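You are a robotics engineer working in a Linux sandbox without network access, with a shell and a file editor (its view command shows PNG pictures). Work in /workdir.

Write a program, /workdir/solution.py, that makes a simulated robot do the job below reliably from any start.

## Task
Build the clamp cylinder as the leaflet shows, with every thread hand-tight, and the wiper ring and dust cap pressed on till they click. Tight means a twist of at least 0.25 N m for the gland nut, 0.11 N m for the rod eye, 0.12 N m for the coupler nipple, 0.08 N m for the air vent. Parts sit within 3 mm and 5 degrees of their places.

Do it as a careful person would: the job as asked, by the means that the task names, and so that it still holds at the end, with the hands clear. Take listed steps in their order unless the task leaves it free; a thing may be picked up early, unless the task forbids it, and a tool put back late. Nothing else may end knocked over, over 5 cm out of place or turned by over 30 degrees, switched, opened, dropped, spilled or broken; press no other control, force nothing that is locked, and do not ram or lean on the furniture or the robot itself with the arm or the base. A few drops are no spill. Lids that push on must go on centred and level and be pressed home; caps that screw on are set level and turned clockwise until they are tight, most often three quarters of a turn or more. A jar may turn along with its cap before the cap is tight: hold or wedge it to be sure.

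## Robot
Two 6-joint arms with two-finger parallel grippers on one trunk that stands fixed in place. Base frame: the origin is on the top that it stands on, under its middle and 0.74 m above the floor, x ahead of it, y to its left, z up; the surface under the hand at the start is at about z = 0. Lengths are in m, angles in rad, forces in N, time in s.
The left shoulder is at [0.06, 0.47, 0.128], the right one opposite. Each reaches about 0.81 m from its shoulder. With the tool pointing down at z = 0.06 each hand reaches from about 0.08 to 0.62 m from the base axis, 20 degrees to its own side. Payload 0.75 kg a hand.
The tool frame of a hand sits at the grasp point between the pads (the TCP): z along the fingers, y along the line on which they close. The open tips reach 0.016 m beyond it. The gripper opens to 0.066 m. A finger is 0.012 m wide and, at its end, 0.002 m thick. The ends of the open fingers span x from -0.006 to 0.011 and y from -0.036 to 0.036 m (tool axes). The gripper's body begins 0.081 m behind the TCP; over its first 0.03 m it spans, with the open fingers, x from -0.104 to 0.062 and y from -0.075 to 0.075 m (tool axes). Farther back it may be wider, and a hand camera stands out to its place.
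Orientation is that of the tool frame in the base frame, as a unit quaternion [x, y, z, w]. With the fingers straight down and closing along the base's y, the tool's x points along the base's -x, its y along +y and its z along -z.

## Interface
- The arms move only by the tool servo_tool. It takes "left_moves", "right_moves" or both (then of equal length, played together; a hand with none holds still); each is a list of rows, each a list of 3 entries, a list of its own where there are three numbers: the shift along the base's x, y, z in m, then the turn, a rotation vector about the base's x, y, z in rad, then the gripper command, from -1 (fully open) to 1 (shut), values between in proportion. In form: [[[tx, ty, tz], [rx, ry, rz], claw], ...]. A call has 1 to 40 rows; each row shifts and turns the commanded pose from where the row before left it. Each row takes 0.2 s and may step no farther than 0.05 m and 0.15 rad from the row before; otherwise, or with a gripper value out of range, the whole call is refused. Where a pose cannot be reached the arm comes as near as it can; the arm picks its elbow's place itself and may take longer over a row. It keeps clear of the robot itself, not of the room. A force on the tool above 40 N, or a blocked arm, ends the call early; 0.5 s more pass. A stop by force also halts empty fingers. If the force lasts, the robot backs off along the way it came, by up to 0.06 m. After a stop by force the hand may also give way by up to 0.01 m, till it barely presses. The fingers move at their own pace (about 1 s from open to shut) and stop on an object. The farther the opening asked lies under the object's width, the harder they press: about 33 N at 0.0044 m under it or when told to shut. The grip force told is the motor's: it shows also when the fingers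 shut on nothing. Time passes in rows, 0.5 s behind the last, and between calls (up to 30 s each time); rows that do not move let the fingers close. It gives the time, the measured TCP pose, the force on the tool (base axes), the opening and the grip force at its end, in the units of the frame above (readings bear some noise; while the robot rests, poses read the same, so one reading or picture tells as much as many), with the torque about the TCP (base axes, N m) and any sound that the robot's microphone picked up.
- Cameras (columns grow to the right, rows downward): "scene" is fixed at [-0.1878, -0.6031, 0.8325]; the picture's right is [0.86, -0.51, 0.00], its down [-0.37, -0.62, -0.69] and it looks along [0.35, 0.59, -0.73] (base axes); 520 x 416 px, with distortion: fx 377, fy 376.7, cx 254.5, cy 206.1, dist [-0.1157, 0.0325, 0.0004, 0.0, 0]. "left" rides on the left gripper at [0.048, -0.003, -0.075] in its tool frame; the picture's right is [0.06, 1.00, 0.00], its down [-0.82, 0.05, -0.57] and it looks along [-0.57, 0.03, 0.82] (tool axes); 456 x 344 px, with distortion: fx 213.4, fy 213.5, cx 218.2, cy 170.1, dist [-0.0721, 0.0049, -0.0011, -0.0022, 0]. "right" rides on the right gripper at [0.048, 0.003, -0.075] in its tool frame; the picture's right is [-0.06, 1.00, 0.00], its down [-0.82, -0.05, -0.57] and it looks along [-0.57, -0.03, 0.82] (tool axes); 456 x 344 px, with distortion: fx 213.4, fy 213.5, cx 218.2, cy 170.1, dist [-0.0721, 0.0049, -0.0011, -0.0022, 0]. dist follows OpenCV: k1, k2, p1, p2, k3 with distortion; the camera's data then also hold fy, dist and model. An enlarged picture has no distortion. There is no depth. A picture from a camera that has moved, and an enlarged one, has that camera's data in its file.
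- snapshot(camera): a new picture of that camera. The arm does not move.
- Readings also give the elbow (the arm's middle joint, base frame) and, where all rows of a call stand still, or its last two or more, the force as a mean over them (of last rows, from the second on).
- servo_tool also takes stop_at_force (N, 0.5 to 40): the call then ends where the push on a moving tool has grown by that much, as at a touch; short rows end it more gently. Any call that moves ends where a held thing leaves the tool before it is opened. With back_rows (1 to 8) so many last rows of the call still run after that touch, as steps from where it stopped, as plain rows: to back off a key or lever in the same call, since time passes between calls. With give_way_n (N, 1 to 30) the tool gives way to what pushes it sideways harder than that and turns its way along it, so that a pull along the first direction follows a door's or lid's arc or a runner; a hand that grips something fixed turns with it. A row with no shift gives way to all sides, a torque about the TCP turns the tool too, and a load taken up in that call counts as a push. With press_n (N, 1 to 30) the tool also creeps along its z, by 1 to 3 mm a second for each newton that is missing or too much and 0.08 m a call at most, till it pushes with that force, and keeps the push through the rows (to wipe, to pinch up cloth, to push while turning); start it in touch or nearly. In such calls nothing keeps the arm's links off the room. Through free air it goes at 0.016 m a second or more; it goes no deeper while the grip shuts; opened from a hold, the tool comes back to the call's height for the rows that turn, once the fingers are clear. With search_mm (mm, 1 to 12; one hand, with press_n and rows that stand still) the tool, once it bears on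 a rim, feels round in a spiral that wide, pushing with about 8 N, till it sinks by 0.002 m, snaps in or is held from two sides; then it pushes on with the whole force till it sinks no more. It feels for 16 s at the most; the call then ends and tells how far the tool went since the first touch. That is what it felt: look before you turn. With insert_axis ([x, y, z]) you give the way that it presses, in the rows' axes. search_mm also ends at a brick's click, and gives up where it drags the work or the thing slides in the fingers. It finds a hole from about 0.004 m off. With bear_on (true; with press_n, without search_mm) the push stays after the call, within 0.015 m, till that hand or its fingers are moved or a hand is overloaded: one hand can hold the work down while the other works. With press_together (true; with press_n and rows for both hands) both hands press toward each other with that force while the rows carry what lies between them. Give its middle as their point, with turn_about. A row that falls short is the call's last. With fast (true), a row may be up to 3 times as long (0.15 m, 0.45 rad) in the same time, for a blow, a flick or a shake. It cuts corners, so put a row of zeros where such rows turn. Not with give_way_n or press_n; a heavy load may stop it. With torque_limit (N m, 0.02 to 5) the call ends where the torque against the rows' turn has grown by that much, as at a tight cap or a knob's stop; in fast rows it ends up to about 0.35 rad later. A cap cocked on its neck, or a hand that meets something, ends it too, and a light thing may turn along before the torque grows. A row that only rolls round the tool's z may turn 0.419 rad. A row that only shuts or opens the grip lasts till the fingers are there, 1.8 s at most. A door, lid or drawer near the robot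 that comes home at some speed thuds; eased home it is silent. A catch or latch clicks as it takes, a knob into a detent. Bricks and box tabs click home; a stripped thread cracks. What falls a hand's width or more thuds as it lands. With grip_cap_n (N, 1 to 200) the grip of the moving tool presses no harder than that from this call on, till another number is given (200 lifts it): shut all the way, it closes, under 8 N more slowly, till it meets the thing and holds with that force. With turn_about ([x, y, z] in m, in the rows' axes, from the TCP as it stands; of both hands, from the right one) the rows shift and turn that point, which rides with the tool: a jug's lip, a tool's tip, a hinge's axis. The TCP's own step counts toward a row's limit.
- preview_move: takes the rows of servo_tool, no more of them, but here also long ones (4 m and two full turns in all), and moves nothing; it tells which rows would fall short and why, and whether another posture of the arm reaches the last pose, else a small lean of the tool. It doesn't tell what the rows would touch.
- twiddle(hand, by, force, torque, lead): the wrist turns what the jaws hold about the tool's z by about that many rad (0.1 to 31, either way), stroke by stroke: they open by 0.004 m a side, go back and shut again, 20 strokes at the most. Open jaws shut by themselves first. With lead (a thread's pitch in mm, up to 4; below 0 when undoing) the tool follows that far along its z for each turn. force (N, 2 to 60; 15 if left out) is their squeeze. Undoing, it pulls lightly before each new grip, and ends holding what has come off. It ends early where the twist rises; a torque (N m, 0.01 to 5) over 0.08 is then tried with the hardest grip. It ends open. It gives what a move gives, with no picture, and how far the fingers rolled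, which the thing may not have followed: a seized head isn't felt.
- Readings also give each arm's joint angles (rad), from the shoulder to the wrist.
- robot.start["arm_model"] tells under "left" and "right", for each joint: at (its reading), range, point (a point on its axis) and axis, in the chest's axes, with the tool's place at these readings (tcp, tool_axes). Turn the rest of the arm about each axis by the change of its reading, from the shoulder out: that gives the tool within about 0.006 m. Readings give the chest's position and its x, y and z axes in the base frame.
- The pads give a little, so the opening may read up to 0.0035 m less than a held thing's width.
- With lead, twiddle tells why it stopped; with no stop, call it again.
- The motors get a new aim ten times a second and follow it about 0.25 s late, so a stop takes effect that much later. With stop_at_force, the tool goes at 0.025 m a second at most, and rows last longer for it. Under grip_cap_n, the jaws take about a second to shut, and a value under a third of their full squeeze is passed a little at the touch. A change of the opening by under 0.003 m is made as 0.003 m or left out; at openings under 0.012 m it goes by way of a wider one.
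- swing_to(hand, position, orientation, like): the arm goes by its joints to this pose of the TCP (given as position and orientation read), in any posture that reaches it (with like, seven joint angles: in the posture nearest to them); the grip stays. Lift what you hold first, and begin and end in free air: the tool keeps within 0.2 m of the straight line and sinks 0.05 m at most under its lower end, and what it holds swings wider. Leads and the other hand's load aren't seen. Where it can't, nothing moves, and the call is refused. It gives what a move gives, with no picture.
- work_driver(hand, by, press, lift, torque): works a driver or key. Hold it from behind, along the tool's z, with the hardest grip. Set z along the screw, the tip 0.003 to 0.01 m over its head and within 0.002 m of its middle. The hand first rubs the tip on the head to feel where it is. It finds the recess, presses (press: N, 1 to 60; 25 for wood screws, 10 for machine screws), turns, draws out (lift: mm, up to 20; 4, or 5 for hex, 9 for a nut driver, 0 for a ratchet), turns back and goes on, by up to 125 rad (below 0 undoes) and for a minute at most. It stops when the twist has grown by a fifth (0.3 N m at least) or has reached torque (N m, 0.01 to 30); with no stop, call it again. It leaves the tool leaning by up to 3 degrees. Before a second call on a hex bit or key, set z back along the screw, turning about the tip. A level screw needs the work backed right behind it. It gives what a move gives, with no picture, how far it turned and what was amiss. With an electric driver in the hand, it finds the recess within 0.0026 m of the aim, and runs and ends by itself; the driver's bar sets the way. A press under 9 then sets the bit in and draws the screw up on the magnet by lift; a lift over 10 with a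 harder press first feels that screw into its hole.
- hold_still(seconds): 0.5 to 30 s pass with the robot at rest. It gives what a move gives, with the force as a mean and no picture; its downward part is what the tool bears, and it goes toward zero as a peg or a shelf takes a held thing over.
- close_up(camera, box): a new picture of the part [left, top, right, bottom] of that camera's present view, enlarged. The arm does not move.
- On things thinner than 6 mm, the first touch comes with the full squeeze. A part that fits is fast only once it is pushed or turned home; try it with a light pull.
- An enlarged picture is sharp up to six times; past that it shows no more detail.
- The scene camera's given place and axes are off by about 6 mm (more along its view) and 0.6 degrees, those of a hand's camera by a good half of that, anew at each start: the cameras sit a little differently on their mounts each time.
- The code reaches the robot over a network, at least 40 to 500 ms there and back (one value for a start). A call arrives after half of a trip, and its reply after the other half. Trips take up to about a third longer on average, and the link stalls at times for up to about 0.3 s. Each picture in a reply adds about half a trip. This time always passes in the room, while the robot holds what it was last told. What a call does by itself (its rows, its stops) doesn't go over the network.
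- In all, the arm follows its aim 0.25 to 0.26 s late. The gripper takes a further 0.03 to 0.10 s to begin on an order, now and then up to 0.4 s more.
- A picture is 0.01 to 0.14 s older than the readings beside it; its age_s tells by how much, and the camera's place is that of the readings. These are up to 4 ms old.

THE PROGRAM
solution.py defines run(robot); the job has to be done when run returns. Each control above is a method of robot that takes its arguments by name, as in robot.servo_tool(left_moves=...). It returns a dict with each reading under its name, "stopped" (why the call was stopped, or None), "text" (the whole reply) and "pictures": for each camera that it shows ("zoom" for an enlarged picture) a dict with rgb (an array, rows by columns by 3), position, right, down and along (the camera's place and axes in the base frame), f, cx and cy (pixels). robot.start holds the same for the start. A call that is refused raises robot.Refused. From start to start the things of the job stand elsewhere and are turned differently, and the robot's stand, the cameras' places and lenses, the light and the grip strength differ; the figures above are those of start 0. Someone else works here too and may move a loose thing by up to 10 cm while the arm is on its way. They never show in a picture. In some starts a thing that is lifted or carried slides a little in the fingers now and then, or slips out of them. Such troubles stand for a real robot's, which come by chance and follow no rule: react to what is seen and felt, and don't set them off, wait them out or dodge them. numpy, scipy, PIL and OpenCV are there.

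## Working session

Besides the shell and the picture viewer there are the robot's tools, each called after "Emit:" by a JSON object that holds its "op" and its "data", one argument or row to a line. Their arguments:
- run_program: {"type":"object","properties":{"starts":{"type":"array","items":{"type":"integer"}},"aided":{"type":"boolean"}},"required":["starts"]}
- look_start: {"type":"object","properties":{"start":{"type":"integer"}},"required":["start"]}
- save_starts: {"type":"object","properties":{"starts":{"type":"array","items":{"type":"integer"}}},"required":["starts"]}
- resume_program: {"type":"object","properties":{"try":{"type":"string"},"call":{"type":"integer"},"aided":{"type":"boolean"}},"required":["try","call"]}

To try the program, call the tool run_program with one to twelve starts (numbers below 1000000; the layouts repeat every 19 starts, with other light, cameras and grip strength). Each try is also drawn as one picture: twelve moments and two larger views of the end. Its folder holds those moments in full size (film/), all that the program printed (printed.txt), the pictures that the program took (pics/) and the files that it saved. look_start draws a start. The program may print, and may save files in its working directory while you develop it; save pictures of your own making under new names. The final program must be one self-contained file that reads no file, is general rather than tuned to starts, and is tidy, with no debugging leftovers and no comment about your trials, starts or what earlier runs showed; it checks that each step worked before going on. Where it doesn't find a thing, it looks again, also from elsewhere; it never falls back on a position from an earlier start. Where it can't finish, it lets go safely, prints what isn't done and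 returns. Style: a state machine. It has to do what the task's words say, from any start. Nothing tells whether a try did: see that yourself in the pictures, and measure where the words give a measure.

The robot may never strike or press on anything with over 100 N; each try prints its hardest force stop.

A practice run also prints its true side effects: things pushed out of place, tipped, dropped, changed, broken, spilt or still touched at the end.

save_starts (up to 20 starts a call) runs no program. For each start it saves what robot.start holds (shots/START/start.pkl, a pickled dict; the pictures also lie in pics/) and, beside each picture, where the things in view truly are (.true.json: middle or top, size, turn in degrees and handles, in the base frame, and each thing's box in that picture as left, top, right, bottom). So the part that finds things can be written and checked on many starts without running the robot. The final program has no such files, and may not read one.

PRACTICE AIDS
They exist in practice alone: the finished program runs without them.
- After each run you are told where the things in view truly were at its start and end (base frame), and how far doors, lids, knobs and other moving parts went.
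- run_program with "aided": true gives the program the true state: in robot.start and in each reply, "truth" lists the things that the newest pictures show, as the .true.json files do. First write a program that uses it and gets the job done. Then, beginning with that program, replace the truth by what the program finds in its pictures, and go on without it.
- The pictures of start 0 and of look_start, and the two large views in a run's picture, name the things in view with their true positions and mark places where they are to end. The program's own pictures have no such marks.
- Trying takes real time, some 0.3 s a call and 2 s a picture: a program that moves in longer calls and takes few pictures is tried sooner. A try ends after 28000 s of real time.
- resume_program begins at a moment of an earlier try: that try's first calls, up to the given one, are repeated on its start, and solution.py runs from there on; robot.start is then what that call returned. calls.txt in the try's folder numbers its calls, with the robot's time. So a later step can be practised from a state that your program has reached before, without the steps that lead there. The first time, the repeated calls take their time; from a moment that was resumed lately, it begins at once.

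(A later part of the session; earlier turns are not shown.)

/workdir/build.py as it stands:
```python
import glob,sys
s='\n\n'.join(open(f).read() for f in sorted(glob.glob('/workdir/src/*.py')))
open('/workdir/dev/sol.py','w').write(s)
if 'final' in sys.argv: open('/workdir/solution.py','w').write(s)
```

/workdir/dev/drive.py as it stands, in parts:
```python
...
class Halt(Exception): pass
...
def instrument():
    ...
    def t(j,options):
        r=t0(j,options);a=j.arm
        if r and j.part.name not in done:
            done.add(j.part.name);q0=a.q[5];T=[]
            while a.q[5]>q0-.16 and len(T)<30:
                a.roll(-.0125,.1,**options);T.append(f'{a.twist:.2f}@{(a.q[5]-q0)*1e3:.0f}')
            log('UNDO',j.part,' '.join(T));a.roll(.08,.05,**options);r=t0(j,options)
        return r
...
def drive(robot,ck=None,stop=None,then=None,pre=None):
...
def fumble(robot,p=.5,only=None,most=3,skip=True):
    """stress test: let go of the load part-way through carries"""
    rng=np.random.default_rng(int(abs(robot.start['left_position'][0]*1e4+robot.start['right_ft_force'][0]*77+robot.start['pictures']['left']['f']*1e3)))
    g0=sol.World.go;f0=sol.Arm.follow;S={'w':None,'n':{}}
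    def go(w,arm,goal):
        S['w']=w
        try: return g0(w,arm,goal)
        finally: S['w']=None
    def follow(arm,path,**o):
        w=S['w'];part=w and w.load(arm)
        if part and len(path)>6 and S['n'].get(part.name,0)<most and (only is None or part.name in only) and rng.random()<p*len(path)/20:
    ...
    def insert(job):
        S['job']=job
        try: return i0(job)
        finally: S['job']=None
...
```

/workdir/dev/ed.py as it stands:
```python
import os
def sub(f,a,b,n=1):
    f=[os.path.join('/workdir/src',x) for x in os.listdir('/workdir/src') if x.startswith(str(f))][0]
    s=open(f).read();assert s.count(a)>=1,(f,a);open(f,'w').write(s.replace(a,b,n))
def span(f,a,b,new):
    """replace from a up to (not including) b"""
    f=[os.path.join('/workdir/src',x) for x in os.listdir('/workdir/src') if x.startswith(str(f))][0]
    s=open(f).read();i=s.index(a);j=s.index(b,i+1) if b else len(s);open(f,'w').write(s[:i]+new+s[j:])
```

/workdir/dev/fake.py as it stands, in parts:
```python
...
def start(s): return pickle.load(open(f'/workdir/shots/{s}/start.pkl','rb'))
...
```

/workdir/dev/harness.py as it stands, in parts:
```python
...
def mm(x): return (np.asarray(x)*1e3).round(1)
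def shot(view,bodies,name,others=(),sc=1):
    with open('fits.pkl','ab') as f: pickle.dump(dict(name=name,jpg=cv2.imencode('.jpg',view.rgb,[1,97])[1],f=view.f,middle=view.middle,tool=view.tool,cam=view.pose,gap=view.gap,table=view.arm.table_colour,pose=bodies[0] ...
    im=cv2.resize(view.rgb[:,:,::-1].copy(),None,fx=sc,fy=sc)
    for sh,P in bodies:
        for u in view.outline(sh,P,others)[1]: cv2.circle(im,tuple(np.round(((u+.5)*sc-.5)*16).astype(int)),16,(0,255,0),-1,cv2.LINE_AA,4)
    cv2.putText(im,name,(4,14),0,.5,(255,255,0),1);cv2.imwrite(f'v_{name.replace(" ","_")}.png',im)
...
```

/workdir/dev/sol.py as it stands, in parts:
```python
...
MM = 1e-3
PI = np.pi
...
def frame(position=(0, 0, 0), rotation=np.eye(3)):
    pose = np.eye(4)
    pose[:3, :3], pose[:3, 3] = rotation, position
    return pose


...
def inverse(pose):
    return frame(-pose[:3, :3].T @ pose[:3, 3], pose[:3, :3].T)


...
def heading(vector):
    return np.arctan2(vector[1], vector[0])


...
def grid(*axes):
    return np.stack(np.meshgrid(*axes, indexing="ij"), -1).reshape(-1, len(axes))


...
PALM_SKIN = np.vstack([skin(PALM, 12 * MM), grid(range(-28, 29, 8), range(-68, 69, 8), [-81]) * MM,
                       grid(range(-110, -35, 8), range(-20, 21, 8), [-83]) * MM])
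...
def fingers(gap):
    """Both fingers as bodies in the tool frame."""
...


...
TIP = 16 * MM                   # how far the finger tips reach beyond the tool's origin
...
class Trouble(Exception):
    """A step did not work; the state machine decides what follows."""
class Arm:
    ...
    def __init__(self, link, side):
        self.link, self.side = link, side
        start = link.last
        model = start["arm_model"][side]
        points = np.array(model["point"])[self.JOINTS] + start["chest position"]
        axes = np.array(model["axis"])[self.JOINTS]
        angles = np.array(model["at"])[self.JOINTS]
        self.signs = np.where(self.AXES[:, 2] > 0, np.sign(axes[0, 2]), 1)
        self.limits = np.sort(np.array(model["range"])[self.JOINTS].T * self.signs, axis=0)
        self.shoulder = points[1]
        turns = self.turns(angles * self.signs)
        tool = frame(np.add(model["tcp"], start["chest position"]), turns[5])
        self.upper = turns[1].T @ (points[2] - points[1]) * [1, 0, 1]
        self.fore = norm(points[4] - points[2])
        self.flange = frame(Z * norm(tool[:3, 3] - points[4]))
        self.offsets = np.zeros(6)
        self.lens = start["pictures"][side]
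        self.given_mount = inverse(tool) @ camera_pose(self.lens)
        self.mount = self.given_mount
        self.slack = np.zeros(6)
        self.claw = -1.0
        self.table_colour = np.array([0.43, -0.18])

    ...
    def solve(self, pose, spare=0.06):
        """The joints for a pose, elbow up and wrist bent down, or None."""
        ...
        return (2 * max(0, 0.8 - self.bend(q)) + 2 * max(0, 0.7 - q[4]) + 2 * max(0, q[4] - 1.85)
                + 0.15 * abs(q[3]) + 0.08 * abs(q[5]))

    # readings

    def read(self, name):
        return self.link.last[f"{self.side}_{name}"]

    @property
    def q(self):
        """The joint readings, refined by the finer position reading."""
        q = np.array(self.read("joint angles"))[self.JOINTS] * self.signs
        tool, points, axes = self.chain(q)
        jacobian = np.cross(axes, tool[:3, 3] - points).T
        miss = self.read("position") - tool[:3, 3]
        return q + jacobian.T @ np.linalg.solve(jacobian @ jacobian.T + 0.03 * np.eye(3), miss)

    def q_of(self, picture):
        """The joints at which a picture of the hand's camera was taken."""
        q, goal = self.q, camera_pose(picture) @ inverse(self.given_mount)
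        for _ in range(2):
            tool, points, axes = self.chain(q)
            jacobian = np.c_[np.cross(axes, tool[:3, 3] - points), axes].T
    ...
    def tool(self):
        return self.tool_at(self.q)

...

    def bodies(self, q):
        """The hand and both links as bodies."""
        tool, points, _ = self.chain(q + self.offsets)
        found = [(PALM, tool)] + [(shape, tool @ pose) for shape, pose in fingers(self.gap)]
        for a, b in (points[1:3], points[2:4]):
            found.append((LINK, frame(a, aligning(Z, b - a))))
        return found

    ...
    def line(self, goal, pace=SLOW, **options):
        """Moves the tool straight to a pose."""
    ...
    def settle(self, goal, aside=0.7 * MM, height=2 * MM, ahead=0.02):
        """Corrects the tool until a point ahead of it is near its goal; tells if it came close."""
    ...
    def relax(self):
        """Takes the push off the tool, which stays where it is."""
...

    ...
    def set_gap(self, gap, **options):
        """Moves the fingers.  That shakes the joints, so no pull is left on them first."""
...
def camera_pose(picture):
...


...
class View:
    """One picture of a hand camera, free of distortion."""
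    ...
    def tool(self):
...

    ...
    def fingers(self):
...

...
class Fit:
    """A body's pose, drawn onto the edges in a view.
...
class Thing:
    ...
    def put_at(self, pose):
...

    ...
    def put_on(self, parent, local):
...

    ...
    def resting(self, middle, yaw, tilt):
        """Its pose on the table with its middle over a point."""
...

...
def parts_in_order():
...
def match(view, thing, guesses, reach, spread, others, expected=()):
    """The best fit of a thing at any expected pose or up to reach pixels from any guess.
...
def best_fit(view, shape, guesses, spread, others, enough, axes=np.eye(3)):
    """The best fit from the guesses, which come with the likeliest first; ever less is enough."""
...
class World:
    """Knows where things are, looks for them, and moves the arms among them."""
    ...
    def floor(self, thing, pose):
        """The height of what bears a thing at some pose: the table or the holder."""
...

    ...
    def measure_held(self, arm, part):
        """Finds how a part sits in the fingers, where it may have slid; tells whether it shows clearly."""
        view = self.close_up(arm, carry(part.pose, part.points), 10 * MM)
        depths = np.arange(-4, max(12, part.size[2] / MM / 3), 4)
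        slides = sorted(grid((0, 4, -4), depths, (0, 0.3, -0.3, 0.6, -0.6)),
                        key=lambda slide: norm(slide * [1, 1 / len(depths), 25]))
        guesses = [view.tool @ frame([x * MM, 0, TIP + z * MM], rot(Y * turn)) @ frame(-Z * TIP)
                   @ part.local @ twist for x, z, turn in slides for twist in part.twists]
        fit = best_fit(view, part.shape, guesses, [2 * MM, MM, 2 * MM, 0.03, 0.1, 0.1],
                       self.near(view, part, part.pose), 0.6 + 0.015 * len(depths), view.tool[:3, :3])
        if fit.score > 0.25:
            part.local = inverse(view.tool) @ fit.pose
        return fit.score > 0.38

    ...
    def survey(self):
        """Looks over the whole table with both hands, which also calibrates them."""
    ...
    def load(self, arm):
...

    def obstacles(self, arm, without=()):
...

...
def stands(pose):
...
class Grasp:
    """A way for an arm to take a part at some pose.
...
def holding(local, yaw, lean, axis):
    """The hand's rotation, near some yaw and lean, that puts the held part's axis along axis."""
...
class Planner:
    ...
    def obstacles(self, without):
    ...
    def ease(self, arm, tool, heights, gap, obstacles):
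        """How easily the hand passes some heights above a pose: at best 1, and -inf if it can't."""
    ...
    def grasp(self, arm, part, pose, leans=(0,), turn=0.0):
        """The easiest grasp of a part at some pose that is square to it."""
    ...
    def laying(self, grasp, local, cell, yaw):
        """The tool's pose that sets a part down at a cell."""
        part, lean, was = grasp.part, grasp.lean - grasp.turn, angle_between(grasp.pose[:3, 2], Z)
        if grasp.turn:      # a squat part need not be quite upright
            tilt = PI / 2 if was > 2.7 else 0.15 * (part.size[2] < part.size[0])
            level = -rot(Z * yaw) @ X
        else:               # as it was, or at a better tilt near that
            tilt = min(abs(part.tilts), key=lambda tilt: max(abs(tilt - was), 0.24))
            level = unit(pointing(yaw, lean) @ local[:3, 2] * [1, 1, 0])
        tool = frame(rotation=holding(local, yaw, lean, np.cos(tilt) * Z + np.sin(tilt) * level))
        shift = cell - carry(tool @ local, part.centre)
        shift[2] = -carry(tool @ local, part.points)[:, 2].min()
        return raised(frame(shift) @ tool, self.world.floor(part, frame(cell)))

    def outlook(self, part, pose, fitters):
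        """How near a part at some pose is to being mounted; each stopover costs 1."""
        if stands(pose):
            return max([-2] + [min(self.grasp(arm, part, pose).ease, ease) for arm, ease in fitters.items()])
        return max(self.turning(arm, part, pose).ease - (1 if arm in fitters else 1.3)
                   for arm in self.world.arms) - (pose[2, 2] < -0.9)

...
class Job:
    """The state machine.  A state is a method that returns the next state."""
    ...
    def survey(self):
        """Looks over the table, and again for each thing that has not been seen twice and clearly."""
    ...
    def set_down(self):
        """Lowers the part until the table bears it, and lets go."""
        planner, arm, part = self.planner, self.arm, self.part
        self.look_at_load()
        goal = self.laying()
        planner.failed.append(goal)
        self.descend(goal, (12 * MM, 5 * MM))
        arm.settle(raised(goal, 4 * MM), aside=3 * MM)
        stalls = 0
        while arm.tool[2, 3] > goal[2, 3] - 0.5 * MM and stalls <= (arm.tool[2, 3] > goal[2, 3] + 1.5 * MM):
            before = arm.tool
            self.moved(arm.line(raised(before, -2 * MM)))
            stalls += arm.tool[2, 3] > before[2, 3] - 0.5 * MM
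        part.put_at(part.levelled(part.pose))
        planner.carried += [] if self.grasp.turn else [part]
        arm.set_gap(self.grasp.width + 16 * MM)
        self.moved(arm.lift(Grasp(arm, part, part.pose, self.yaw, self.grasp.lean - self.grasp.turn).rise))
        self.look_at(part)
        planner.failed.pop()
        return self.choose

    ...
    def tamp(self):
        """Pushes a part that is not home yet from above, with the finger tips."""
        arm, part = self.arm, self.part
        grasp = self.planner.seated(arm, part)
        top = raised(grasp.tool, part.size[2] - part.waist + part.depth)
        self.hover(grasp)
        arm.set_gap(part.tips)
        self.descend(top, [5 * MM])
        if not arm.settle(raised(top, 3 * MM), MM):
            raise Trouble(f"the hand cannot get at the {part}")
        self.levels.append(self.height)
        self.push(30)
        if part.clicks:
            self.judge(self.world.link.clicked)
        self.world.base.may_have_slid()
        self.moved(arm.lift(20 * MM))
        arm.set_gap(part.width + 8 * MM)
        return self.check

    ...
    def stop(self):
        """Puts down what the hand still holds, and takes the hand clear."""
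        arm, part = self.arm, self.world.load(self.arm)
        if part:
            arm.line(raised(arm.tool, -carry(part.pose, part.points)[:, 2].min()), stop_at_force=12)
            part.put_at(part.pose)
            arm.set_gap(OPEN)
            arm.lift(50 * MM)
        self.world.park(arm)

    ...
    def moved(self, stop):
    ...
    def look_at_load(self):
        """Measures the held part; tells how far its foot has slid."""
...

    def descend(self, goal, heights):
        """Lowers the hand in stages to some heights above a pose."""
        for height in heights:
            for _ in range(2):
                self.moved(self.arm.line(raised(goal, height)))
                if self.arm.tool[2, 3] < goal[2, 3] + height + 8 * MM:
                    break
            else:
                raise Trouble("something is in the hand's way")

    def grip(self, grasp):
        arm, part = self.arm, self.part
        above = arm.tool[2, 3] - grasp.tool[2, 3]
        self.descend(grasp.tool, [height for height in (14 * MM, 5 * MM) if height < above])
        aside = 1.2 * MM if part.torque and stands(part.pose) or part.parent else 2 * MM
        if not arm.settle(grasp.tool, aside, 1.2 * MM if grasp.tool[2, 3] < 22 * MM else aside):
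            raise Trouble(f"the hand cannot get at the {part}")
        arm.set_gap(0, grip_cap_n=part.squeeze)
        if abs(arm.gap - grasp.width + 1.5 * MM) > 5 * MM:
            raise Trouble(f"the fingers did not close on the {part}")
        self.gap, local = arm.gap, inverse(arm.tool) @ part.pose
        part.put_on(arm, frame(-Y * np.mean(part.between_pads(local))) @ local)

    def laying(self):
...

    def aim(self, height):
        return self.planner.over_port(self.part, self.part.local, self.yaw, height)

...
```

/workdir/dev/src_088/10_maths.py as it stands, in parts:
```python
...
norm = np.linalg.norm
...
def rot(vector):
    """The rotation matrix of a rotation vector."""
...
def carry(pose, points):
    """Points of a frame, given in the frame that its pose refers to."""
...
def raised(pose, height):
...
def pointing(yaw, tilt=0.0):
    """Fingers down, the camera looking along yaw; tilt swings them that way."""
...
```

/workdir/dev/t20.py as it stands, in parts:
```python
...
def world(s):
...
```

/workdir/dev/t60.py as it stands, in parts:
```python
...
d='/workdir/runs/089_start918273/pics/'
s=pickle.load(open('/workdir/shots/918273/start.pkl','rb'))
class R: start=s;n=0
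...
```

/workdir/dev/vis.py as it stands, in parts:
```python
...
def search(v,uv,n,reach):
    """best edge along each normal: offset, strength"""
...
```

View /tmp/x.png

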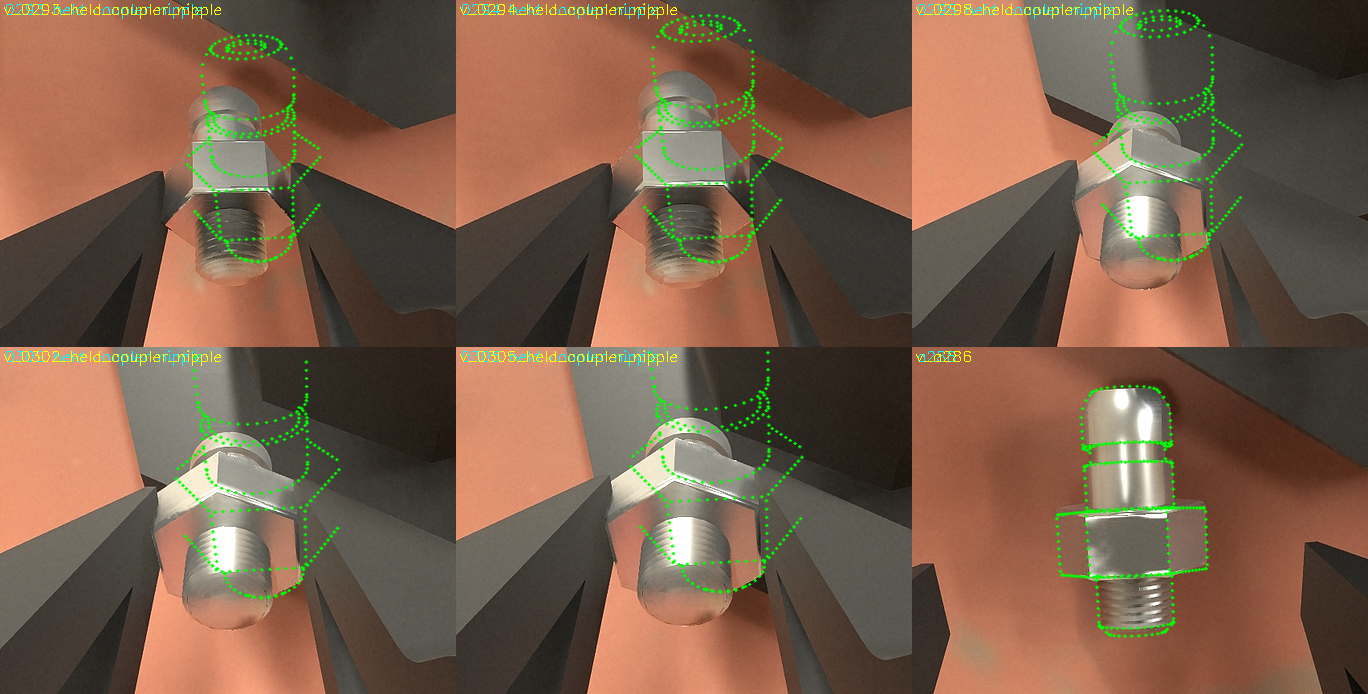

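```bash
cd /workdir/dev; cat > t61.py <<'E'
import json,pickle,glob,time,sys
from drive import *
d='/workdir/runs/088_start5006/pics/'
s=pickle.load(open('/workdir/shots/5006/start.pkl','rb'))
class R: start=s;n=0
w=World(R());a=w.arms[1]
def view(n,gap):
    p=json.load(open(d+f'{n}_zoom.json'));p['rgb']=cv2.imread(d+f'{n}_zoom.png')[:,:,::-1].copy()
    T=camera_pose(p)@inverse(a.given_mount);q=a.solve(T,-1);j=np.zeros(7);j[a.JOINTS]=q*a.signs
    w.link.last.update({'right_joint angles':j,'right_position':T[:3,3],'right_finger_gap':gap})
    return View(p,a)
part=w.parts[-1]
import os;os.chdir('/tmp')
pose=part.resting(np.zeros(3),0,part.tilts[0]);g=Grasp(a,part,pose,heading(-pose[:3,2]),.87)
for n,gap in((760,.033),(762,.033),(768,.024),(775,.024),(784,.05)):
    v=view(n,gap)
    fits=[Fit(v,part.shape,v.tool@frame(np.array([x,y,z])*MM)@g.local,[4*MM,3*MM,4*MM,.05,.15,.1],[],v.tool[:3,:3],3*MM) for x,y,z in grid((0,-6,-12,-18) if n<780 else (-24,-30,-36),(-2,2),(0,6,12,18) if n<780 else (30,38,46,54))]
    f=max(fits,key=lambda f:f.score);L=inverse(v.tool)@f.pose
    print(n,round(f.score,2),'tool',mm(v.tool[:3,3]),v.tool[:3,2],'local',mm(L[:3,3]),L[:3,2],'foot',mm(f.pose[:3,3]),f.pose[:3,2],v.q)
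    shot(v,[(part.shape,f.pose)],f'b{n}')
E
rm -f /tmp/dbg.txt /tmp/v_*; python3 t61.py; python3 /workdir/mont.py /tmp/v_*.png -c 3 -s 1 -o /tmp/x.png; cat /workdir/src/30_shapes.py | sed -n 54,82p
```

```text
760 0.83 tool [ 315.4 -305.3   50.3] [-0.7773 -0.007  -0.629 ] local [-26.4   0.7  32.1] [ 0.7199  0.0153 -0.6939] foot [ 273.8 -305.7   50.7] [ 0.9921 -0.0254 -0.1226] [ 0.3845  0.5316  1.6842  0.2952  1.7718 -2.8113]
762 0.71 tool [ 309.9 -295.6   65.6] [-0.3741 -0.6124 -0.6964] local [-26.2   0.7  32.1] [ 0.7174  0.0162 -0.6965] foot [ 306.6 -299.2   24.5] [-0.0071  0.0045  1.    ] [ 0.7406  0.4688  1.68   -0.205   1.7688 -0.2508]
768 0.62 tool [ 313.9 -298.6   66. ] [-0.6257 -0.3422 -0.701 ] local [-41.    1.3  45.6] [ 0.7237  0.0005 -0.6901] foot [ 309.6 -298.7    4.9] [-0.0077 -0.0174  0.9998] [0.5643 0.4905 1.637  0.0468 1.8069 0.0391]
775 0.63 tool [ 311.4 -304.9   67. ] [-0.6997  0.0114 -0.7144] local [-40.5   1.3  46.2] [ 0.7115  0.0011 -0.7027] foot [ 308.1 -303.3    5.7] [-0.0166 -0.0036  0.9999] [0.3944 0.4159 1.7516 0.2857 1.7004 0.3326]
784 0.14 tool [ 307.5 -305.1   94.8] [-0.6952  0.0593 -0.7164] local [-40.5   1.5  73.8] [ 0.5752 -0.0351 -0.8173] foot [ 285.3 -297.4   13.9] [ 0.1544 -0.1091  0.982 ] [0.3773 0.3442 1.7595 0.3215 1.7457 0.295 ]

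FINGERS = [[Block([(x, side * y, z) for xs, ys, z in (
    ((-2.7, 8.6), (0, 2.2), 15.8), ((-18, 22), (2, 24), -44),
    ((-21, 25), (4, 24), -62), ((-16, 20), (5, 26), -81)) for x in xs for y in ys])]
    for side in (-1, 1)]
PALM = [
    box((-35, 35), (-75, 75), (-115, -81)),
    box((-118, -30), (-28, 28), (-150, -83)),
    box((30, 62), (-10, 10), (-115, -68)),
    box((-32, 32), (-32, 32), (-225, -115))]


def skin(shape, spacing):
    return np.vstack([solid.skin(spacing) for solid in shape if not solid.cut])


FINGER_SKINS = [skin(finger, 5 * MM) for finger in FINGERS]
PALM_SKIN = np.vstack([skin(PALM, 12 * MM), grid(range(-28, 29, 8), range(-68, 69, 8), [-81]) * MM,
                       grid(range(-110, -35, 8), range(-20, 21, 8), [-83]) * MM])
LINK = [Lathe([(38, 0), (38, 305)])]


def fingers(gap):
    """Both fingers as bodies in the tool frame."""
    return [(finger, frame(Y * side * gap / 2)) for finger, side in zip(FINGERS, (-1, 1))]


def hand_skin(gap):
    return np.vstack([PALM_SKIN, FINGER_SKINS[0] - Y * gap / 2, FINGER_SKINS[1] + Y * gap / 2])
```

View /tmp/x.png

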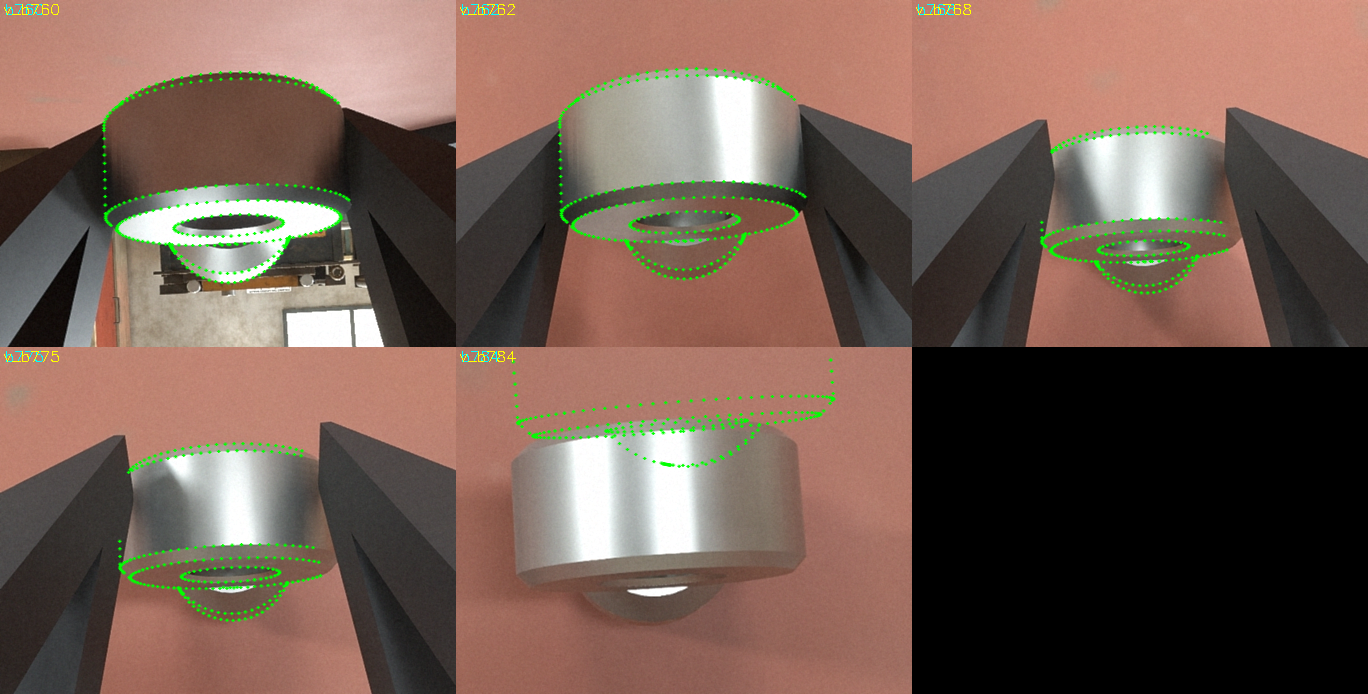

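```bash
cd /workdir/dev; cat > t62.py <<'E'
import re,glob,collections,numpy as np
S=collections.defaultdict(list)
for f in sorted(glob.glob('../runs/0[6-8]*/dbg.txt')):
    st=None
    for l in open(f):
        if l.startswith('=='): st=l.split()[1];k=0;gripped=False
        if 'zoom' in l and st=='pick': k=0;st='pick2'
        m=re.match(r'\s+(\d+) t\d+ servo (\w) (\d+) (\{.*?\})? ?\[(.*?)\] F (\S+) (\S+) (\S+)',l)
        if m:
            if m[4] and 'grip_cap' in m[4]: gripped=True
            if not gripped and not m[4]: S[st,min(k,4)].append((int(m[8]),f.split('/')[2],m[1]))
            k+=1
for key in sorted(S,key=str):
    if key[0] in('set_down','pick2','regrip','stop_over','approach','pick','tamp','insert','check'):
        v=np.array([x[0] for x in S[key]]);print(key,len(v),np.percentile(v,[1,50,90,99]),'>12:',(v>12).sum(),'>16:',(v>16).sum(),'>22:',(v>22).sum(),sorted(S[key])[-3:])
E
python3 t62.py | cut -c1-230
```

```text
('approach', 0) 307 [-8.  1.  3.  4.] >12: 0 >16: 0 >22: 0 [(4, '085_start4018', '677'), (5, '072_start3011', '541'), (10, '072_start3010', '222')]
('approach', 1) 16 [-6.  -1.5  2.5  3. ] >12: 0 >16: 0 >22: 0 [(2, '074_start4008', '96'), (3, '085_start4016', '254'), (3, '085_start4022', '643')]
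('approach', 2) 1 [1. 1. 1. 1.] >12: 0 >16: 0 >22: 0 [(1, '070_start3001', '624')]
('approach', 3) 1 [0. 0. 0. 0.] >12: 0 >16: 0 >22: 0 [(0, '070_start3001', '627')]
('check', 0) 1194 [-4.  0.  3.  4.] >12: 0 >16: 0 >22: 0 [(5, '070_start3003', '972'), (5, '072_start3011', '930'), (6, '072_start3011', '828')]
('check', 1) 22 [1.21 2.   2.9  3.  ] >12: 0 >16: 0 >22: 0 [(3, '067_start18', '987'), (3, '069_start2018', '1109'), (3, '070_start2018', '853')]
('insert', 0) 636 [-7.  2.  3. 14.] >12: 8 >16: 1 >22: 0 [(16, '070_start2018', '697'), (16, '070_start2018', '734'), (18, '070_start2018', '661')]
('insert', 1) 626 [-5.75  1.    3.   19.  ] >12: 11 >16: 11 >22: 3 [(23, '070_start2018', '698'), (23, '070_start2018', '735'), (24, '070_start2018', '750')]
('insert', 2) 595 [-7.    0.    3.   14.12] >12: 10 >16: 5 >22: 1 [(21, '070_start2018', '699'), (22, '070_start2018', '736'), (23, '070_start2017', '627')]
('insert', 3) 577 [-7.24  0.    3.   17.24] >12: 9 >16: 7 >22: 0 [(19, '070_start2018', '151'), (19, '070_start3002', '229'), (22, '070_start2017', '628')]
('insert', 4) 4464 [-7.  0.  5. 18.] >12: 172 >16: 76 >22: 17 [(33, '069_start2017', '307'), (33, '069_start2018', '840'), (34, '069_start2018', '569')]
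('pick', 0) 1269 [-4.  2.  4.  4.] >12: 0 >16: 0 >22: 0 [(5, '082_start4022', '410'), (5, '085_start4018', '479'), (8, '061_start2006', '551')]
('pick', 1) 507 [-2.  2.  3.  4.] >12: 0 >16: 0 >22: 0 [(4, '072_start3011', '373'), (4, '085_start4016', '546'), (4, '086_start4015', '126')]
('pick', 2) 26 [-1.   2.   2.5  3. ] >12: 0 >16: 0 >22: 0 [(3, '067_start11', '400'), (3, '086_start4015', '92'), (3, '086_start4023', '127')]
('pick', 3) 14 [1. 2. 3. 3.] >12: 0 >16: 0 >22: 0 [(3, '086_start4015', '129'), (3, '086_start4015', '93'), (3, '086_start4023', '128')]
('pick', 4) 8 [-2.93  1.5   2.    2.  ] >12: 0 >16: 0 >22: 0 [(2, '066_start5', '114'), (2, '086_start4015', '130'), (2, '086_start4023', '108')]
('pick2', 0) 1187 [0. 2. 3. 4.] >12: 3 >16: 2 >22: 2 [(14, '080_start4030', '101'), (24, '080_start4030', '74'), (26, '080_start4030', '67')]
('pick2', 1) 1187 [0. 2. 3. 4.] >12: 3 >16: 2 >22: 2 [(14, '080_start4030', '108'), (33, '080_start4030', '68'), (38, '080_start4030', '75')]
('pick2', 2) 1173 [0. 2. 3. 5.] >12: 1 >16: 1 >22: 1 [(8, '067_start7', '659'), (8, '070_start3003', '910'), (27, '080_start4030', '109')]
('pick2', 3) 146 [-3.    0.    2.    4.55] >12: 0 >16: 0 >22: 0 [(4, '085_start4022', '988'), (5, '067_start18', '733'), (5, '085_start4016', '901')]
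('pick2', 4) 223 [-4. -2.  0.  3.] >12: 0 >16: 0 >22: 0 [(3, '086_start4023', '90'), (4, '060_start114', '489'), (4, '067_start18', '734')]
('regrip', 0) 1161 [-5.  2.  3.  4.] >12: 0 >16: 0 >22: 0 [(4, '086_start4029', '178'), (4, '086_start4029', '221'), (4, '086_start4029', '240')]
('regrip', 1) 1161 [-2.  2.  3.  4.] >12: 0 >16: 0 >22: 0 [(4, '086_start4029', '231'), (5, '061_start2004', '778'), (5, '072_start3011', '934')]
('regrip', 2) 1157 [0. 2. 3. 4.] >12: 0 >16: 0 >22: 0 [(4, '086_start4029', '223'), (5, '061_start2004', '779'), (5, '072_start3011', '935')]
('regrip', 3) 497 [-4.  1.  3.  4.] >12: 0 >16: 0 >22: 0 [(4, '085_start4022', '1083'), (4, '086_start4029', '201'), (5, '072_start3011', '910')]
('regrip', 4) 907 [-4. -2.  1.  3.] >12: 0 >16: 0 >22: 0 [(4, '072_start3011', '883'), (4, '085_start4022', '1070'), (4, '085_start4030', '1391')]
('set_down', 0) 503 [-4.  1.  2.  3.] >12: 0 >16: 0 >22: 0 [(3, '085_start4030', '103'), (3, '085_start4030', '366'), (3, '085_start4030', '534')]
('set_down', 1) 502 [-3.  1.  2.  3.] >12: 2 >16: 1 >22: 0 [(11, '085_start4030', '409'), (16, '066_start16', '79'), (18, '085_start4018', '1000')]
('set_down', 2) 502 [-3.  2.  2.  4.] >12: 4 >16: 2 >22: 1 [(16, '085_start4030', '410'), (17, '066_start16', '80'), (24, '085_start4018', '1001')]
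('set_down', 3) 502 [-2.    2.    4.   10.98] >12: 5 >16: 4 >22: 1 [(20, '085_start4030', '411'), (21, '085_start4018', '1012'), (30, '085_start4018', '1002')]
('set_down', 4) 1947 [-5.  1.  9. 18.] >12: 87 >16: 29 >22: 10 [(34, '085_start4018', '1003'), (34, '085_start4022', '393'), (36, '085_start4018', '1004')]
('stop_over', 0) 407 [-4.  1.  2.  3.] >12: 0 >16: 0 >22: 0 [(3, '085_start4030', '513'), (3, '086_start4015', '97'), (4, '085_start4018', '129')]
('stop_over', 1) 39 [-2.  0.  1.  2.] >12: 0 >16: 0 >22: 0 [(1, '086_start4029', '85'), (2, '066_start16', '74'), (2, '067_start11', '981')]
('stop_over', 2) 4 [-0.97  0.    0.    0.  ] >12: 0 >16: 0 >22: 0 [(0, '067_start18', '488'), (0, '067_start2', '575'), (0, '067_start7', '506')]
('stop_over', 3) 2 [-1. -1. -1. -1.] >12: 0 >16: 0 >22: 0 [(-1, '067_start18', '489'), (-1, '067_start2', '576')]
('tamp', 0) 71 [-3.  1.  3.  3.] >12: 0 >16: 0 >22: 0 [(3, '072_start3009', '834'), (3, '072_start3010', '634'), (3, '072_start3011', '682')]
('tamp', 1) 71 [-2.   1.   3.   3.3] >12: 0 >16: 0 >22: 0 [(3, '072_start3009', '666'), (3, '085_start4022', '923'), (4, '072_start3008', '800')]
('tamp', 2) 69 [-2.32  2.    4.    9.6 ] >12: 1 >16: 0 >22: 0 [(6, '061_start2008', '516'), (8, '069_start2018', '577'), (13, '070_start3002', '521')]
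('tamp', 3) 41 [-2.6  2.   4.  13.2] >12: 1 >16: 0 >22: 0 [(7, '072_start3007', '1023'), (12, '069_start2018', '578'), (14, '070_start3002', '522')]
('tamp', 4) 198 [-4.   -2.    1.   17.09] >12: 5 >16: 3 >22: 1 [(17, '070_start3002', '523'), (20, '069_start2018', '580'), (23, '069_start2018', '581')]
```

```bash
cd /workdir/dev; python3 - <<'E'
from ed import *
sub(40,'''    def bodies(self, q):
''','''    @property
    def borne(self):
        """Whether something holds the hand up, harder than the joints' friction can."""
        return self.read("ft_force")[2] > 16

    def bodies(self, q):
''')
span(80,'''    def descend(self, goal, heights):''','''        arm.set_gap(0, grip_cap_n''','''    def descend(self, goal, heights):
        """Lowers the hand in stages to some heights above a pose; tells whether it still hangs free."""
        for height in heights:
            for _ in range(2):
                self.moved(self.arm.line(raised(goal, height)))
                if self.arm.borne:
                    return False
                if self.arm.tool[2, 3] < goal[2, 3] + height + 8 * MM:
                    break
            else:
                raise Trouble("something is in the hand's way")
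        return True

    def grip(self, grasp):
        arm, part = self.arm, self.part
        stages = [height for height in (14 * MM, 5 * MM) if height < arm.tool[2, 3] - grasp.tool[2, 3]]
        aside = 1.2 * MM if part.torque and stands(part.pose) or part.parent else 2 * MM
        if not (self.descend(grasp.tool, stages)
                and arm.settle(grasp.tool, aside, 1.2 * MM if grasp.tool[2, 3] < 22 * MM else aside)):
            raise Trouble(f"the hand cannot get at the {part}")
''')
sub(80,'''        self.descend(top, [5 * MM])
        if not arm.settle(raised(top, 3 * MM), MM):
''','''        if not (self.descend(top, [5 * MM]) and arm.settle(raised(top, 3 * MM), MM)):
''')
span(80,'''        goal = self.laying()
''','''        part.put_at(part.levelled''','''        goal, stalls = self.laying(), 0
        if planner.ease(arm, goal, [0], arm.gap, planner.obstacles([part])) == -np.inf:
            goal = self.straight_down()     # it has swung in the fingers, and there is no room to right it
        planner.failed.append(goal)
        if self.descend(goal, (12 * MM, 5 * MM)):
            arm.settle(raised(goal, 4 * MM), aside=3 * MM)
        while not arm.borne and arm.tool[2, 3] > goal[2, 3] - 0.5 * MM \\
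                and stalls <= (arm.tool[2, 3] > goal[2, 3] + 1.5 * MM):
            before = arm.tool
            self.moved(arm.line(raised(before, -2 * MM)))
            stalls += arm.tool[2, 3] > before[2, 3] - 0.5 * MM
        if arm.borne:
            arm.relax()
''')
sub(80,'''arm.line(raised(arm.tool, -carry(part.pose, part.points)[:, 2].min()), stop_at_force=12)''','''arm.line(self.straight_down(), stop_at_force=12)''')
sub(80,'''    def aim(self, height):
''','''    def straight_down(self):
        """The tool's pose, right below it, at which the held part meets the table."""
        return raised(self.arm.tool, -carry(self.part.pose, self.part.points)[:, 2].min())

    def aim(self, height):
''')
span(70,'''        """The tool's pose that sets a part down at a cell."""''','''        part, lean, was''','''        """The tool's pose that sets a part down at a cell; aslant, if it has swung too far in the fingers."""
''')
span(70,'''        tool = frame(rotation=holding(local, yaw, lean, np.cos''','''    def outlook(''','''        for rotation in holding(local, yaw, lean, np.cos(tilt) * Z + np.sin(tilt) * level), pointing(yaw, lean):
            held = frame(rotation=rotation) @ local
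            tool = frame(cell - carry(held, part.centre), rotation)
            tool[2, 3] = self.world.floor(part, frame(cell)) - carry(held, part.points)[:, 2].min()
            if grasp.turn or carry(tool, PALM_SKIN)[:, 2].min() > 0:
                break
        return tool

''')
span(65,'''        slides = sorted(grid((0, 4, -4), depths''','''        fit = best_fit(view, part.shape, guesses, [2 * MM, MM''','''        down = np.arctan2(-view.tool[2, 0], -view.tool[2, 2])
        ways = [0] + [down] * int(abs(down) > 0.4)      # along the fingers, or as it would fall
        slides = sorted(grid((0, 4, -4), depths, (0, 0.3, -0.3, 0.6, -0.6), ways),
                        key=lambda slide: norm(slide * [1, 1 / len(depths), 25, 0]))
        guesses = [view.tool @ frame(rot(Y * way) @ [x * MM, 0, z * MM] + Z * TIP, rot(Y * turn))
                   @ frame(-Z * TIP) @ part.local @ twist
                   for x, z, turn, way in slides if z > 0 or not way for twist in part.twists]
''')
E
cd ..; python3 build.py; awk 'length>110' src/*.py; grep -n "def grid" -A4 src/10_maths.py; cd dev; python3 - <<'E'
import re,glob,numpy as np,sol
print([(p.name,np.arange(-4, max(12, p.size[2] / sol.MM / 3), 4).max()) for p in sol.parts_in_order()])
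n=0
for f in sorted(glob.glob('../runs/0[5-8]*/dbg.txt')):
    for l in open(f):
        if l.startswith('=='): st=l.split()[1]
        m=re.search(r'(\d+) HELD (.*?) (True|False) e \[([\d.]+).*change \[(.*?)\]',l)
        if m:
            n+=1;c=np.array(m[5].split(),float)
            if np.linalg.norm(c[:3])>7 or abs(c[4])>200 or m[3]=='False': print(f.split('/')[2],m[1],st,m[2],m[3],m[4],c[[0,2,4]])
print(n)
E
```

```text
        for rotation in holding(local, yaw, lean, np.cos(tilt) * Z + np.sin(tilt) * level), pointing(yaw, lean):
103:def grid(*axes):
104-    return np.stack(np.meshgrid(*axes, indexing="ij"), -1).reshape(-1, len(axes))
[('air vent', np.int64(8)), ('coupler nipple', np.float64(12.0)), ('dust cap', np.int64(8)), ('piston rod', np.float64(52.0)), ('stop tube', np.int64(8)), ('return spring', np.float64(16.0)), ('guide bush', np.int64(8)), ('rod seal', np.int64(8)), ('gland nut', np.float64(12.0)), ('wiper ring', np.int64(8)), ('rod eye', np.float64(16.0))]
052_start75 292 pick coupler nipple False 0.19 [0. 0. 0.]
052_start75 294 set_down coupler nipple False 0.19 [0. 0. 0.]
052_start75 312 pick coupler nipple True 0.25 [  -2.3   -3.2 -214.9]
053_start93 1041 pick gland nut True 0.25 [   2.8   -1.2 -244.5]
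054_start92 583 set_down piston rod True 0.45 [  17.4   -9.1 -256.1]
054_start92 602 pick piston rod True 0.05 [ 20.4  22.1 300.1]
061_start2006 448 insert piston rod True 0.09 [ -33.2    0.9 -317. ]
062_start2006 447 stop piston rod True 0.69 [ 0.1 35.7 -0.8]
066_start16 77 set_down piston rod True 0.53 [-0.4 20.1  1.7]
066_start3 102 pick piston rod True 0.74 [-0.2 24.2 72.1]
066_start3 104 set_down piston rod True 0.69 [ 1.4  9.3 73.7]
067_start2 1067 pick rod eye False 0.25 [0. 0. 0.]
067_start2 1069 set_down rod eye False 0.26 [-0.2 -2.9  5.8]
069_start2012 372 insert dust cap True 0.78 [ 0.7 10.9  1.2]
069_start2012 977 insert rod eye True 0.7 [ -0.4  11.1 -47.7]
069_start2017 103 insert air vent True 0.66 [  0.7  10.2 -29.9]
069_start2017 257 pick coupler nipple True 0.64 [   0.    -6.3 -227.7]
069_start2017 318 set_down coupler nipple True 0.76 [  0.3  10.3 -11.9]
069_start2018 820 insert gland nut True 0.65 [-0.6 13.4 -2.7]
069_start2020 917 insert rod eye True 0.66 [-1.4 12.1  5.5]
070_start2017 429 approach dust cap True 0.79 [ -2.1   7.8 -16.5]
070_start2017 870 set_down rod eye True 0.61 [ 0.7  9.9 17.1]
070_start2018 110 approach air vent True 0.67 [ -0.6   8.2 -46.6]
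070_start2018 645 regrip rod seal True 0.65 [  -1.    -7.4 -322.4]
070_start2018 660 regrip rod seal True 0.69 [  -1.7   -0.4 -315.7]
070_start2018 683 regrip rod seal True 0.52 [  -1.6    1.  -299.5]
070_start2018 696 regrip rod seal True 0.68 [  -3.2    0.6 -319.2]
070_start2018 720 regrip rod seal True 0.51 [  -1.5    1.2 -287.7]
070_start2018 748 regrip rod seal True 0.67 [  -2.     1.2 -304. ]
070_start3001 121 approach air vent True 0.7 [  0.1  10.7 -16.1]
070_start3001 590 approach rod seal False 0.24 [0. 0. 0.]
070_start3001 950 approach rod eye True 0.66 [ 0.3 15.9 -1.6]
070_start3002 389 regrip dust cap True 0.41 [  -8.     8.6 -286.9]
070_start3002 733 approach rod eye True 0.72 [ 0.7 10.   6.7]
070_start3003 285 approach coupler nipple True 0.65 [ -2.2  12.  -39.1]
070_start3003 915 set_down rod eye False 0.26 [  2.7  17.  -19.2]
070_start3003 961 approach rod eye True 0.63 [ 2.8 11.1  6. ]
070_start3004 120 set_down air vent True 0.72 [  1.5  10.5 -14.9]
070_start3004 254 approach coupler nipple True 0.67 [  0.4   9.2 -20.4]
070_start3004 382 approach dust cap True 0.58 [-1.3 10.8 34.3]
070_start3004 843 set_down rod eye True 0.72 [-0.8 15.9 10.3]
072_start3001 115 approach air vent True 0.68 [ 2.7  7.3 -9.2]
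072_start3005 313 pick coupler nipple False 0.2 [0. 0. 0.]
072_start3005 315 set_down coupler nipple False 0.25 [0. 0. 0.]
072_start3005 947 approach rod eye True 0.67 [0.2 8.7 0.9]
072_start3006 108 approach air vent True 0.71 [  0.2   9.6 -19.3]
072_start3006 248 set_down coupler nipple True 0.76 [ -0.4  12.  -16.6]
072_start3006 821 set_down rod eye True 0.63 [-1.   9.5  9.8]
072_start3007 589 approach coupler nipple True 0.69 [ 2.4 14.6 -7.6]
072_start3007 1266 approach rod eye True 0.68 [ 1.3  8.8 -0.5]
072_start3008 837 pick rod eye True 0.69 [  1.6  10.1 -12.9]
072_start3008 865 set_down rod eye True 0.68 [-0.2 16.3 15.8]
072_start3009 125 set_down air vent True 0.63 [  0.8  10.1 -16.6]
072_start3010 97 approach air vent True 0.42 [  -4.4    8.2 -311.3]
072_start3010 101 set_down air vent True 0.52 [  4.1   8.4 327.2]
072_start3010 223 approach coupler nipple True 0.72 [-0.5 14.4 -8.7]
072_start3010 709 set_down rod eye True 0.65 [ 4.   8.7 14.8]
072_start3011 119 set_down air vent True 0.66 [ 3.1 11.9 -0.1]
072_start3011 256 set_down coupler nipple True 0.58 [  0.6  11.1 -29.7]
072_start3011 772 set_down rod eye True 0.66 [ 2.4 13.3  2.2]
080_start4030 122 pick rod eye False 0.42 [  1.1   2.9 -23.3]
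082_start4016 513 pick return spring False 0.15 [0. 0. 0.]
082_start4022 733 pick wiper ring False 0.38 [ -5.2   0.5 109. ]
085_start4018 996 pick rod eye False 0.13 [0. 0. 0.]
085_start4018 998 set_down rod eye False 0.1 [0. 0. 0.]
085_start4018 1008 set_down rod eye False 0.12 [0. 0. 0.]
085_start4018 1054 pick rod eye True 0.74 [ 0.3  8.  -7.2]
085_start4022 380 pick dust cap False 0.35 [  0.3  -1.7 -28.8]
085_start4022 382 set_down dust cap True 0.4 [  -7.3   -6.6 -597.1]
085_start4030 405 pick piston rod True 0.55 [ 4.5 20.4 22.1]
086_start4015 96 pick piston rod False 0.3 [ -7.3 -17.7 291.8]
086_start4015 136 set_down piston rod False 0.31 [ 2.1  9.4 21.2]
086_start4016 79 pick piston rod True 0.62 [ 0.9 21.5 21.8]
086_start4020 154 pick piston rod True 0.41 [ 17.9  10.  302.6]
086_start4020 156 set_down piston rod True 0.62 [ 5.6 32.8 10.5]
3110
```

```bash
cd /workdir/dev; python3 - <<'E'
from ed import *
sub(70,'''        for rotation in holding(local, yaw, lean, np.cos(tilt) * Z + np.sin(tilt) * level), pointing(yaw, lean):
''','''        axis = np.cos(tilt) * Z + np.sin(tilt) * level
        for rotation in (holding(local, yaw, lean, axis), pointing(yaw, lean)):
''')
E
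cd ..; python3 build.py; awk 'length>110' src/*.py; cd dev; python3 - <<'E'
s=open('t61.py').read()
s=s[:s.index('for n,gap in')]+'''
v=view(762,.033)
f=Fit(v,part.shape,v.tool@frame(np.array([-5,1,0])*MM)@g.local,[4*MM,3*MM,4*MM,.05,.15,.1],[],v.tool[:3,:3],3*MM)
part.put_on(a,inverse(v.tool)@f.pose);print(f.score);instrument()
v=view(768,.024);w.close_up=lambda *x:v;t=time.time();w.measure_held(a,part);print(time.time()-t)
'''
open('t63.py','w').write(s)
E
rm -f /tmp/dbg.txt; python3 t63.py; cat /tmp/dbg.txt
cat > /workdir/solution.py <<'E'
import sys; sys.path.insert(0,'/workdir/dev')
from drive import *
def run(robot):
    s=pickle.load(open('/workdir/shots/918273/start.pkl','rb'))
    for k in('arm_model','pictures'): robot.start[k]=s[k]
    def pre(j):
        w=j.world;a=w.arms[1];vent,part=w.parts[:2];q0=a.q
        pose=part.resting(np.array([.132,-.361,0]),heading([-.318,-.932])+PI/2,part.tilts[1])
        g=Grasp(a,part,pose,heading(-pose[:3,2]),.3)
        part.put_on(a,g.local);part.last_seen=part.middle
        vent.put_on(w.base,frame(vent.port+Z*vent.seat))
        j.survey();w.go(a,q0)
        j.todo.pop(0);j.arm,j.part,j.grasp=a,part,g
        j.look_at_load()
        return j.stop_over
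    drive(robot,pre=pre,stop=lambda j,n:n=='fasten')
E
```

```text
0.7101761027432171
1.304414987564087
   0 HELD rod eye True e [0.62, 0.23, 0.22, 0.13] n [225, 231] [-40.8   1.2  45.5] axis [ 723.2    2.5 -690.6] change [-14.7   0.6  13.4 -16.7  -8.4  -3.1] of 10
```

Emit:
{"op": "resume_program", "data": {
  "try": "089_start918273",
  "call": 256
}}

```text
start 918273: the program crashed; ended at 542 s after 66 calls; force stops 0; side effects: none; picture: runs/091_start918273/film.png
truly, at the start (base frame, m): cylinder body middle [0.12, 0.099, 0.056], turned 79.0 degrees; piston rod middle [0.248, 0.113, 0.08], turned -116.0 degrees; stop tube middle [0.254, 0.195, 0.015], turned 157.0 degrees; return spring middle [0.199, 0.318, 0.027], turned 142.0 degrees; guide bush middle [0.286, 0.46, 0.011], turned 23.0 degrees; rod seal middle [0.097, 0.33, 0.004], turned 89.0 degrees; coupler nipple middle [0.11, -0.309, 0.011], turned -35.0 degrees; air vent middle [0.252, 0.038, 0.009], turned 62.0 degrees; dust cap middle [0.226, -0.218, 0.011], turned 9.0 degrees; gland nut middle [0.148, -0.065, 0.02], turned -61.0 degrees; wiper ring middle [0.263, -0.118, 0.006], turned 118.0 degrees; rod eye middle [-0.002, -0.296, 0.011], turned 94.0 degrees; leaflet middle [0.47, 0.273, 0.133], turned -89.0 degrees; fitting holder middle [0.1, -0.225, 0.01], turned -90.0 degrees
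truly, at the end (base frame, m): cylinder body middle [0.12, 0.101, 0.056], turned 78.0 degrees; piston rod middle [0.248, 0.113, 0.08], turned -116.0 degrees; stop tube middle [0.254, 0.195, 0.015], turned 157.0 degrees; return spring middle [0.199, 0.318, 0.027], turned 142.0 degrees; guide bush middle [0.286, 0.46, 0.011], turned 23.0 degrees; rod seal middle [0.097, 0.33, 0.004], turned 89.0 degrees; coupler nipple middle [0.154, -0.356, 0.011], turned 6.0 degrees; air vent middle [0.105, 0.031, 0.095], turned 90.0 degrees; dust cap middle [0.226, -0.218, 0.011], turned 9.0 degrees; gland nut middle [0.148, -0.065, 0.02], turned -61.0 degrees; wiper ring middle [0.263, -0.118, 0.006], turned 118.0 degrees; rod eye middle [-0.002, -0.296, 0.011], turned 94.0 degrees; leaflet middle [0.47, 0.273, 0.133], turned -89.0 degrees; fitting holder middle [0.1, -0.225, 0.01], turned -90.0 degrees
Traceback (most recent call last):
  File "solution.py", line 16, in run
    drive(robot,pre=pre,stop=lambda j,n:n=='fasten')
    ~~~~~^^^^^^^^^^^^^^^^^^^^^^^^^^^^^^^^^^^^^^^^^^^
  File "/workdir/dev/drive.py", line 77, in drive
    if pre: state=pre(job) or state
                  ~~~^^^^^
  File "solution.py", line 12, in pre
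    j.survey();w.go(a,q0)
    ~~~~~~~~^^
  File "/workdir/dev/drive.py", line 37, in m
    try: r=m0(job)
           ~~^^^^^
  File "/workdir/dev/sol.py", line 1840, in survey
    if thing.trust <= SURE or thing.spot.times_seen < 2:
                              ^^^^^^^^^^^^^^^^^^^^^
AttributeError: 'NoneType' object has no attribute 'times_seen'
```

```bash
cd /workdir/dev; cat > t64.py <<'E'
from drive import *
L=load('/workdir/runs/091_start918273')
class Rep:
    start=L[0][3];Refused=KeyError;n=0
    def __getattr__(s,name):
        def f(**a):
            s.n+=1;assert L[s.n][1]==name,(s.n,name);return L[s.n][3]
        return f
j=Job(Rep());w=j.world;a=w.arms[1];vent,part=w.parts[:2]
pose=part.resting(np.array([.132,-.361,0]),heading([-.318,-.932])+PI/2,part.tilts[1])
g=Grasp(a,part,pose,heading(-pose[:3,2]),.3)
part.put_on(a,g.local);part.last_seen=part.middle
vent.put_on(w.base,frame(vent.port+Z*vent.seat))
w.survey();print(w.link.robot.n,len(L),[(t.name,t.pose is not None) for t in w.things],a.offsets)
j.todo.pop(0);j.arm,j.part,j.grasp=a,part,g
w.link.robot=None;j.state=None;pickle.dump((256,j,'stop_over'),open('/workdir/runs/091_start918273/ck_0256_x.pkl','wb'))
E
python3 t64.py; cat > /workdir/solution.py <<'E'
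import sys; sys.path.insert(0,'/workdir/dev')
from drive import *
def pre(j): j.look_at_load()
def run(robot): drive(robot,'091_start918273/256',pre=pre,stop=lambda j,n:n=='fasten')
E
```

```text
66 67 [('cylinder body', True), ('fitting holder', True), ('air vent', True), ('coupler nipple', True), ('dust cap', True), ('piston rod', True), ('stop tube', True), ('return spring', True), ('guide bush', True), ('rod seal', True), ('gland nut', True), ('wiper ring', True), ('rod eye', True)] [ 0.0223  0.0067  0.0034 -0.0886  0.0197 -0.0085]
```

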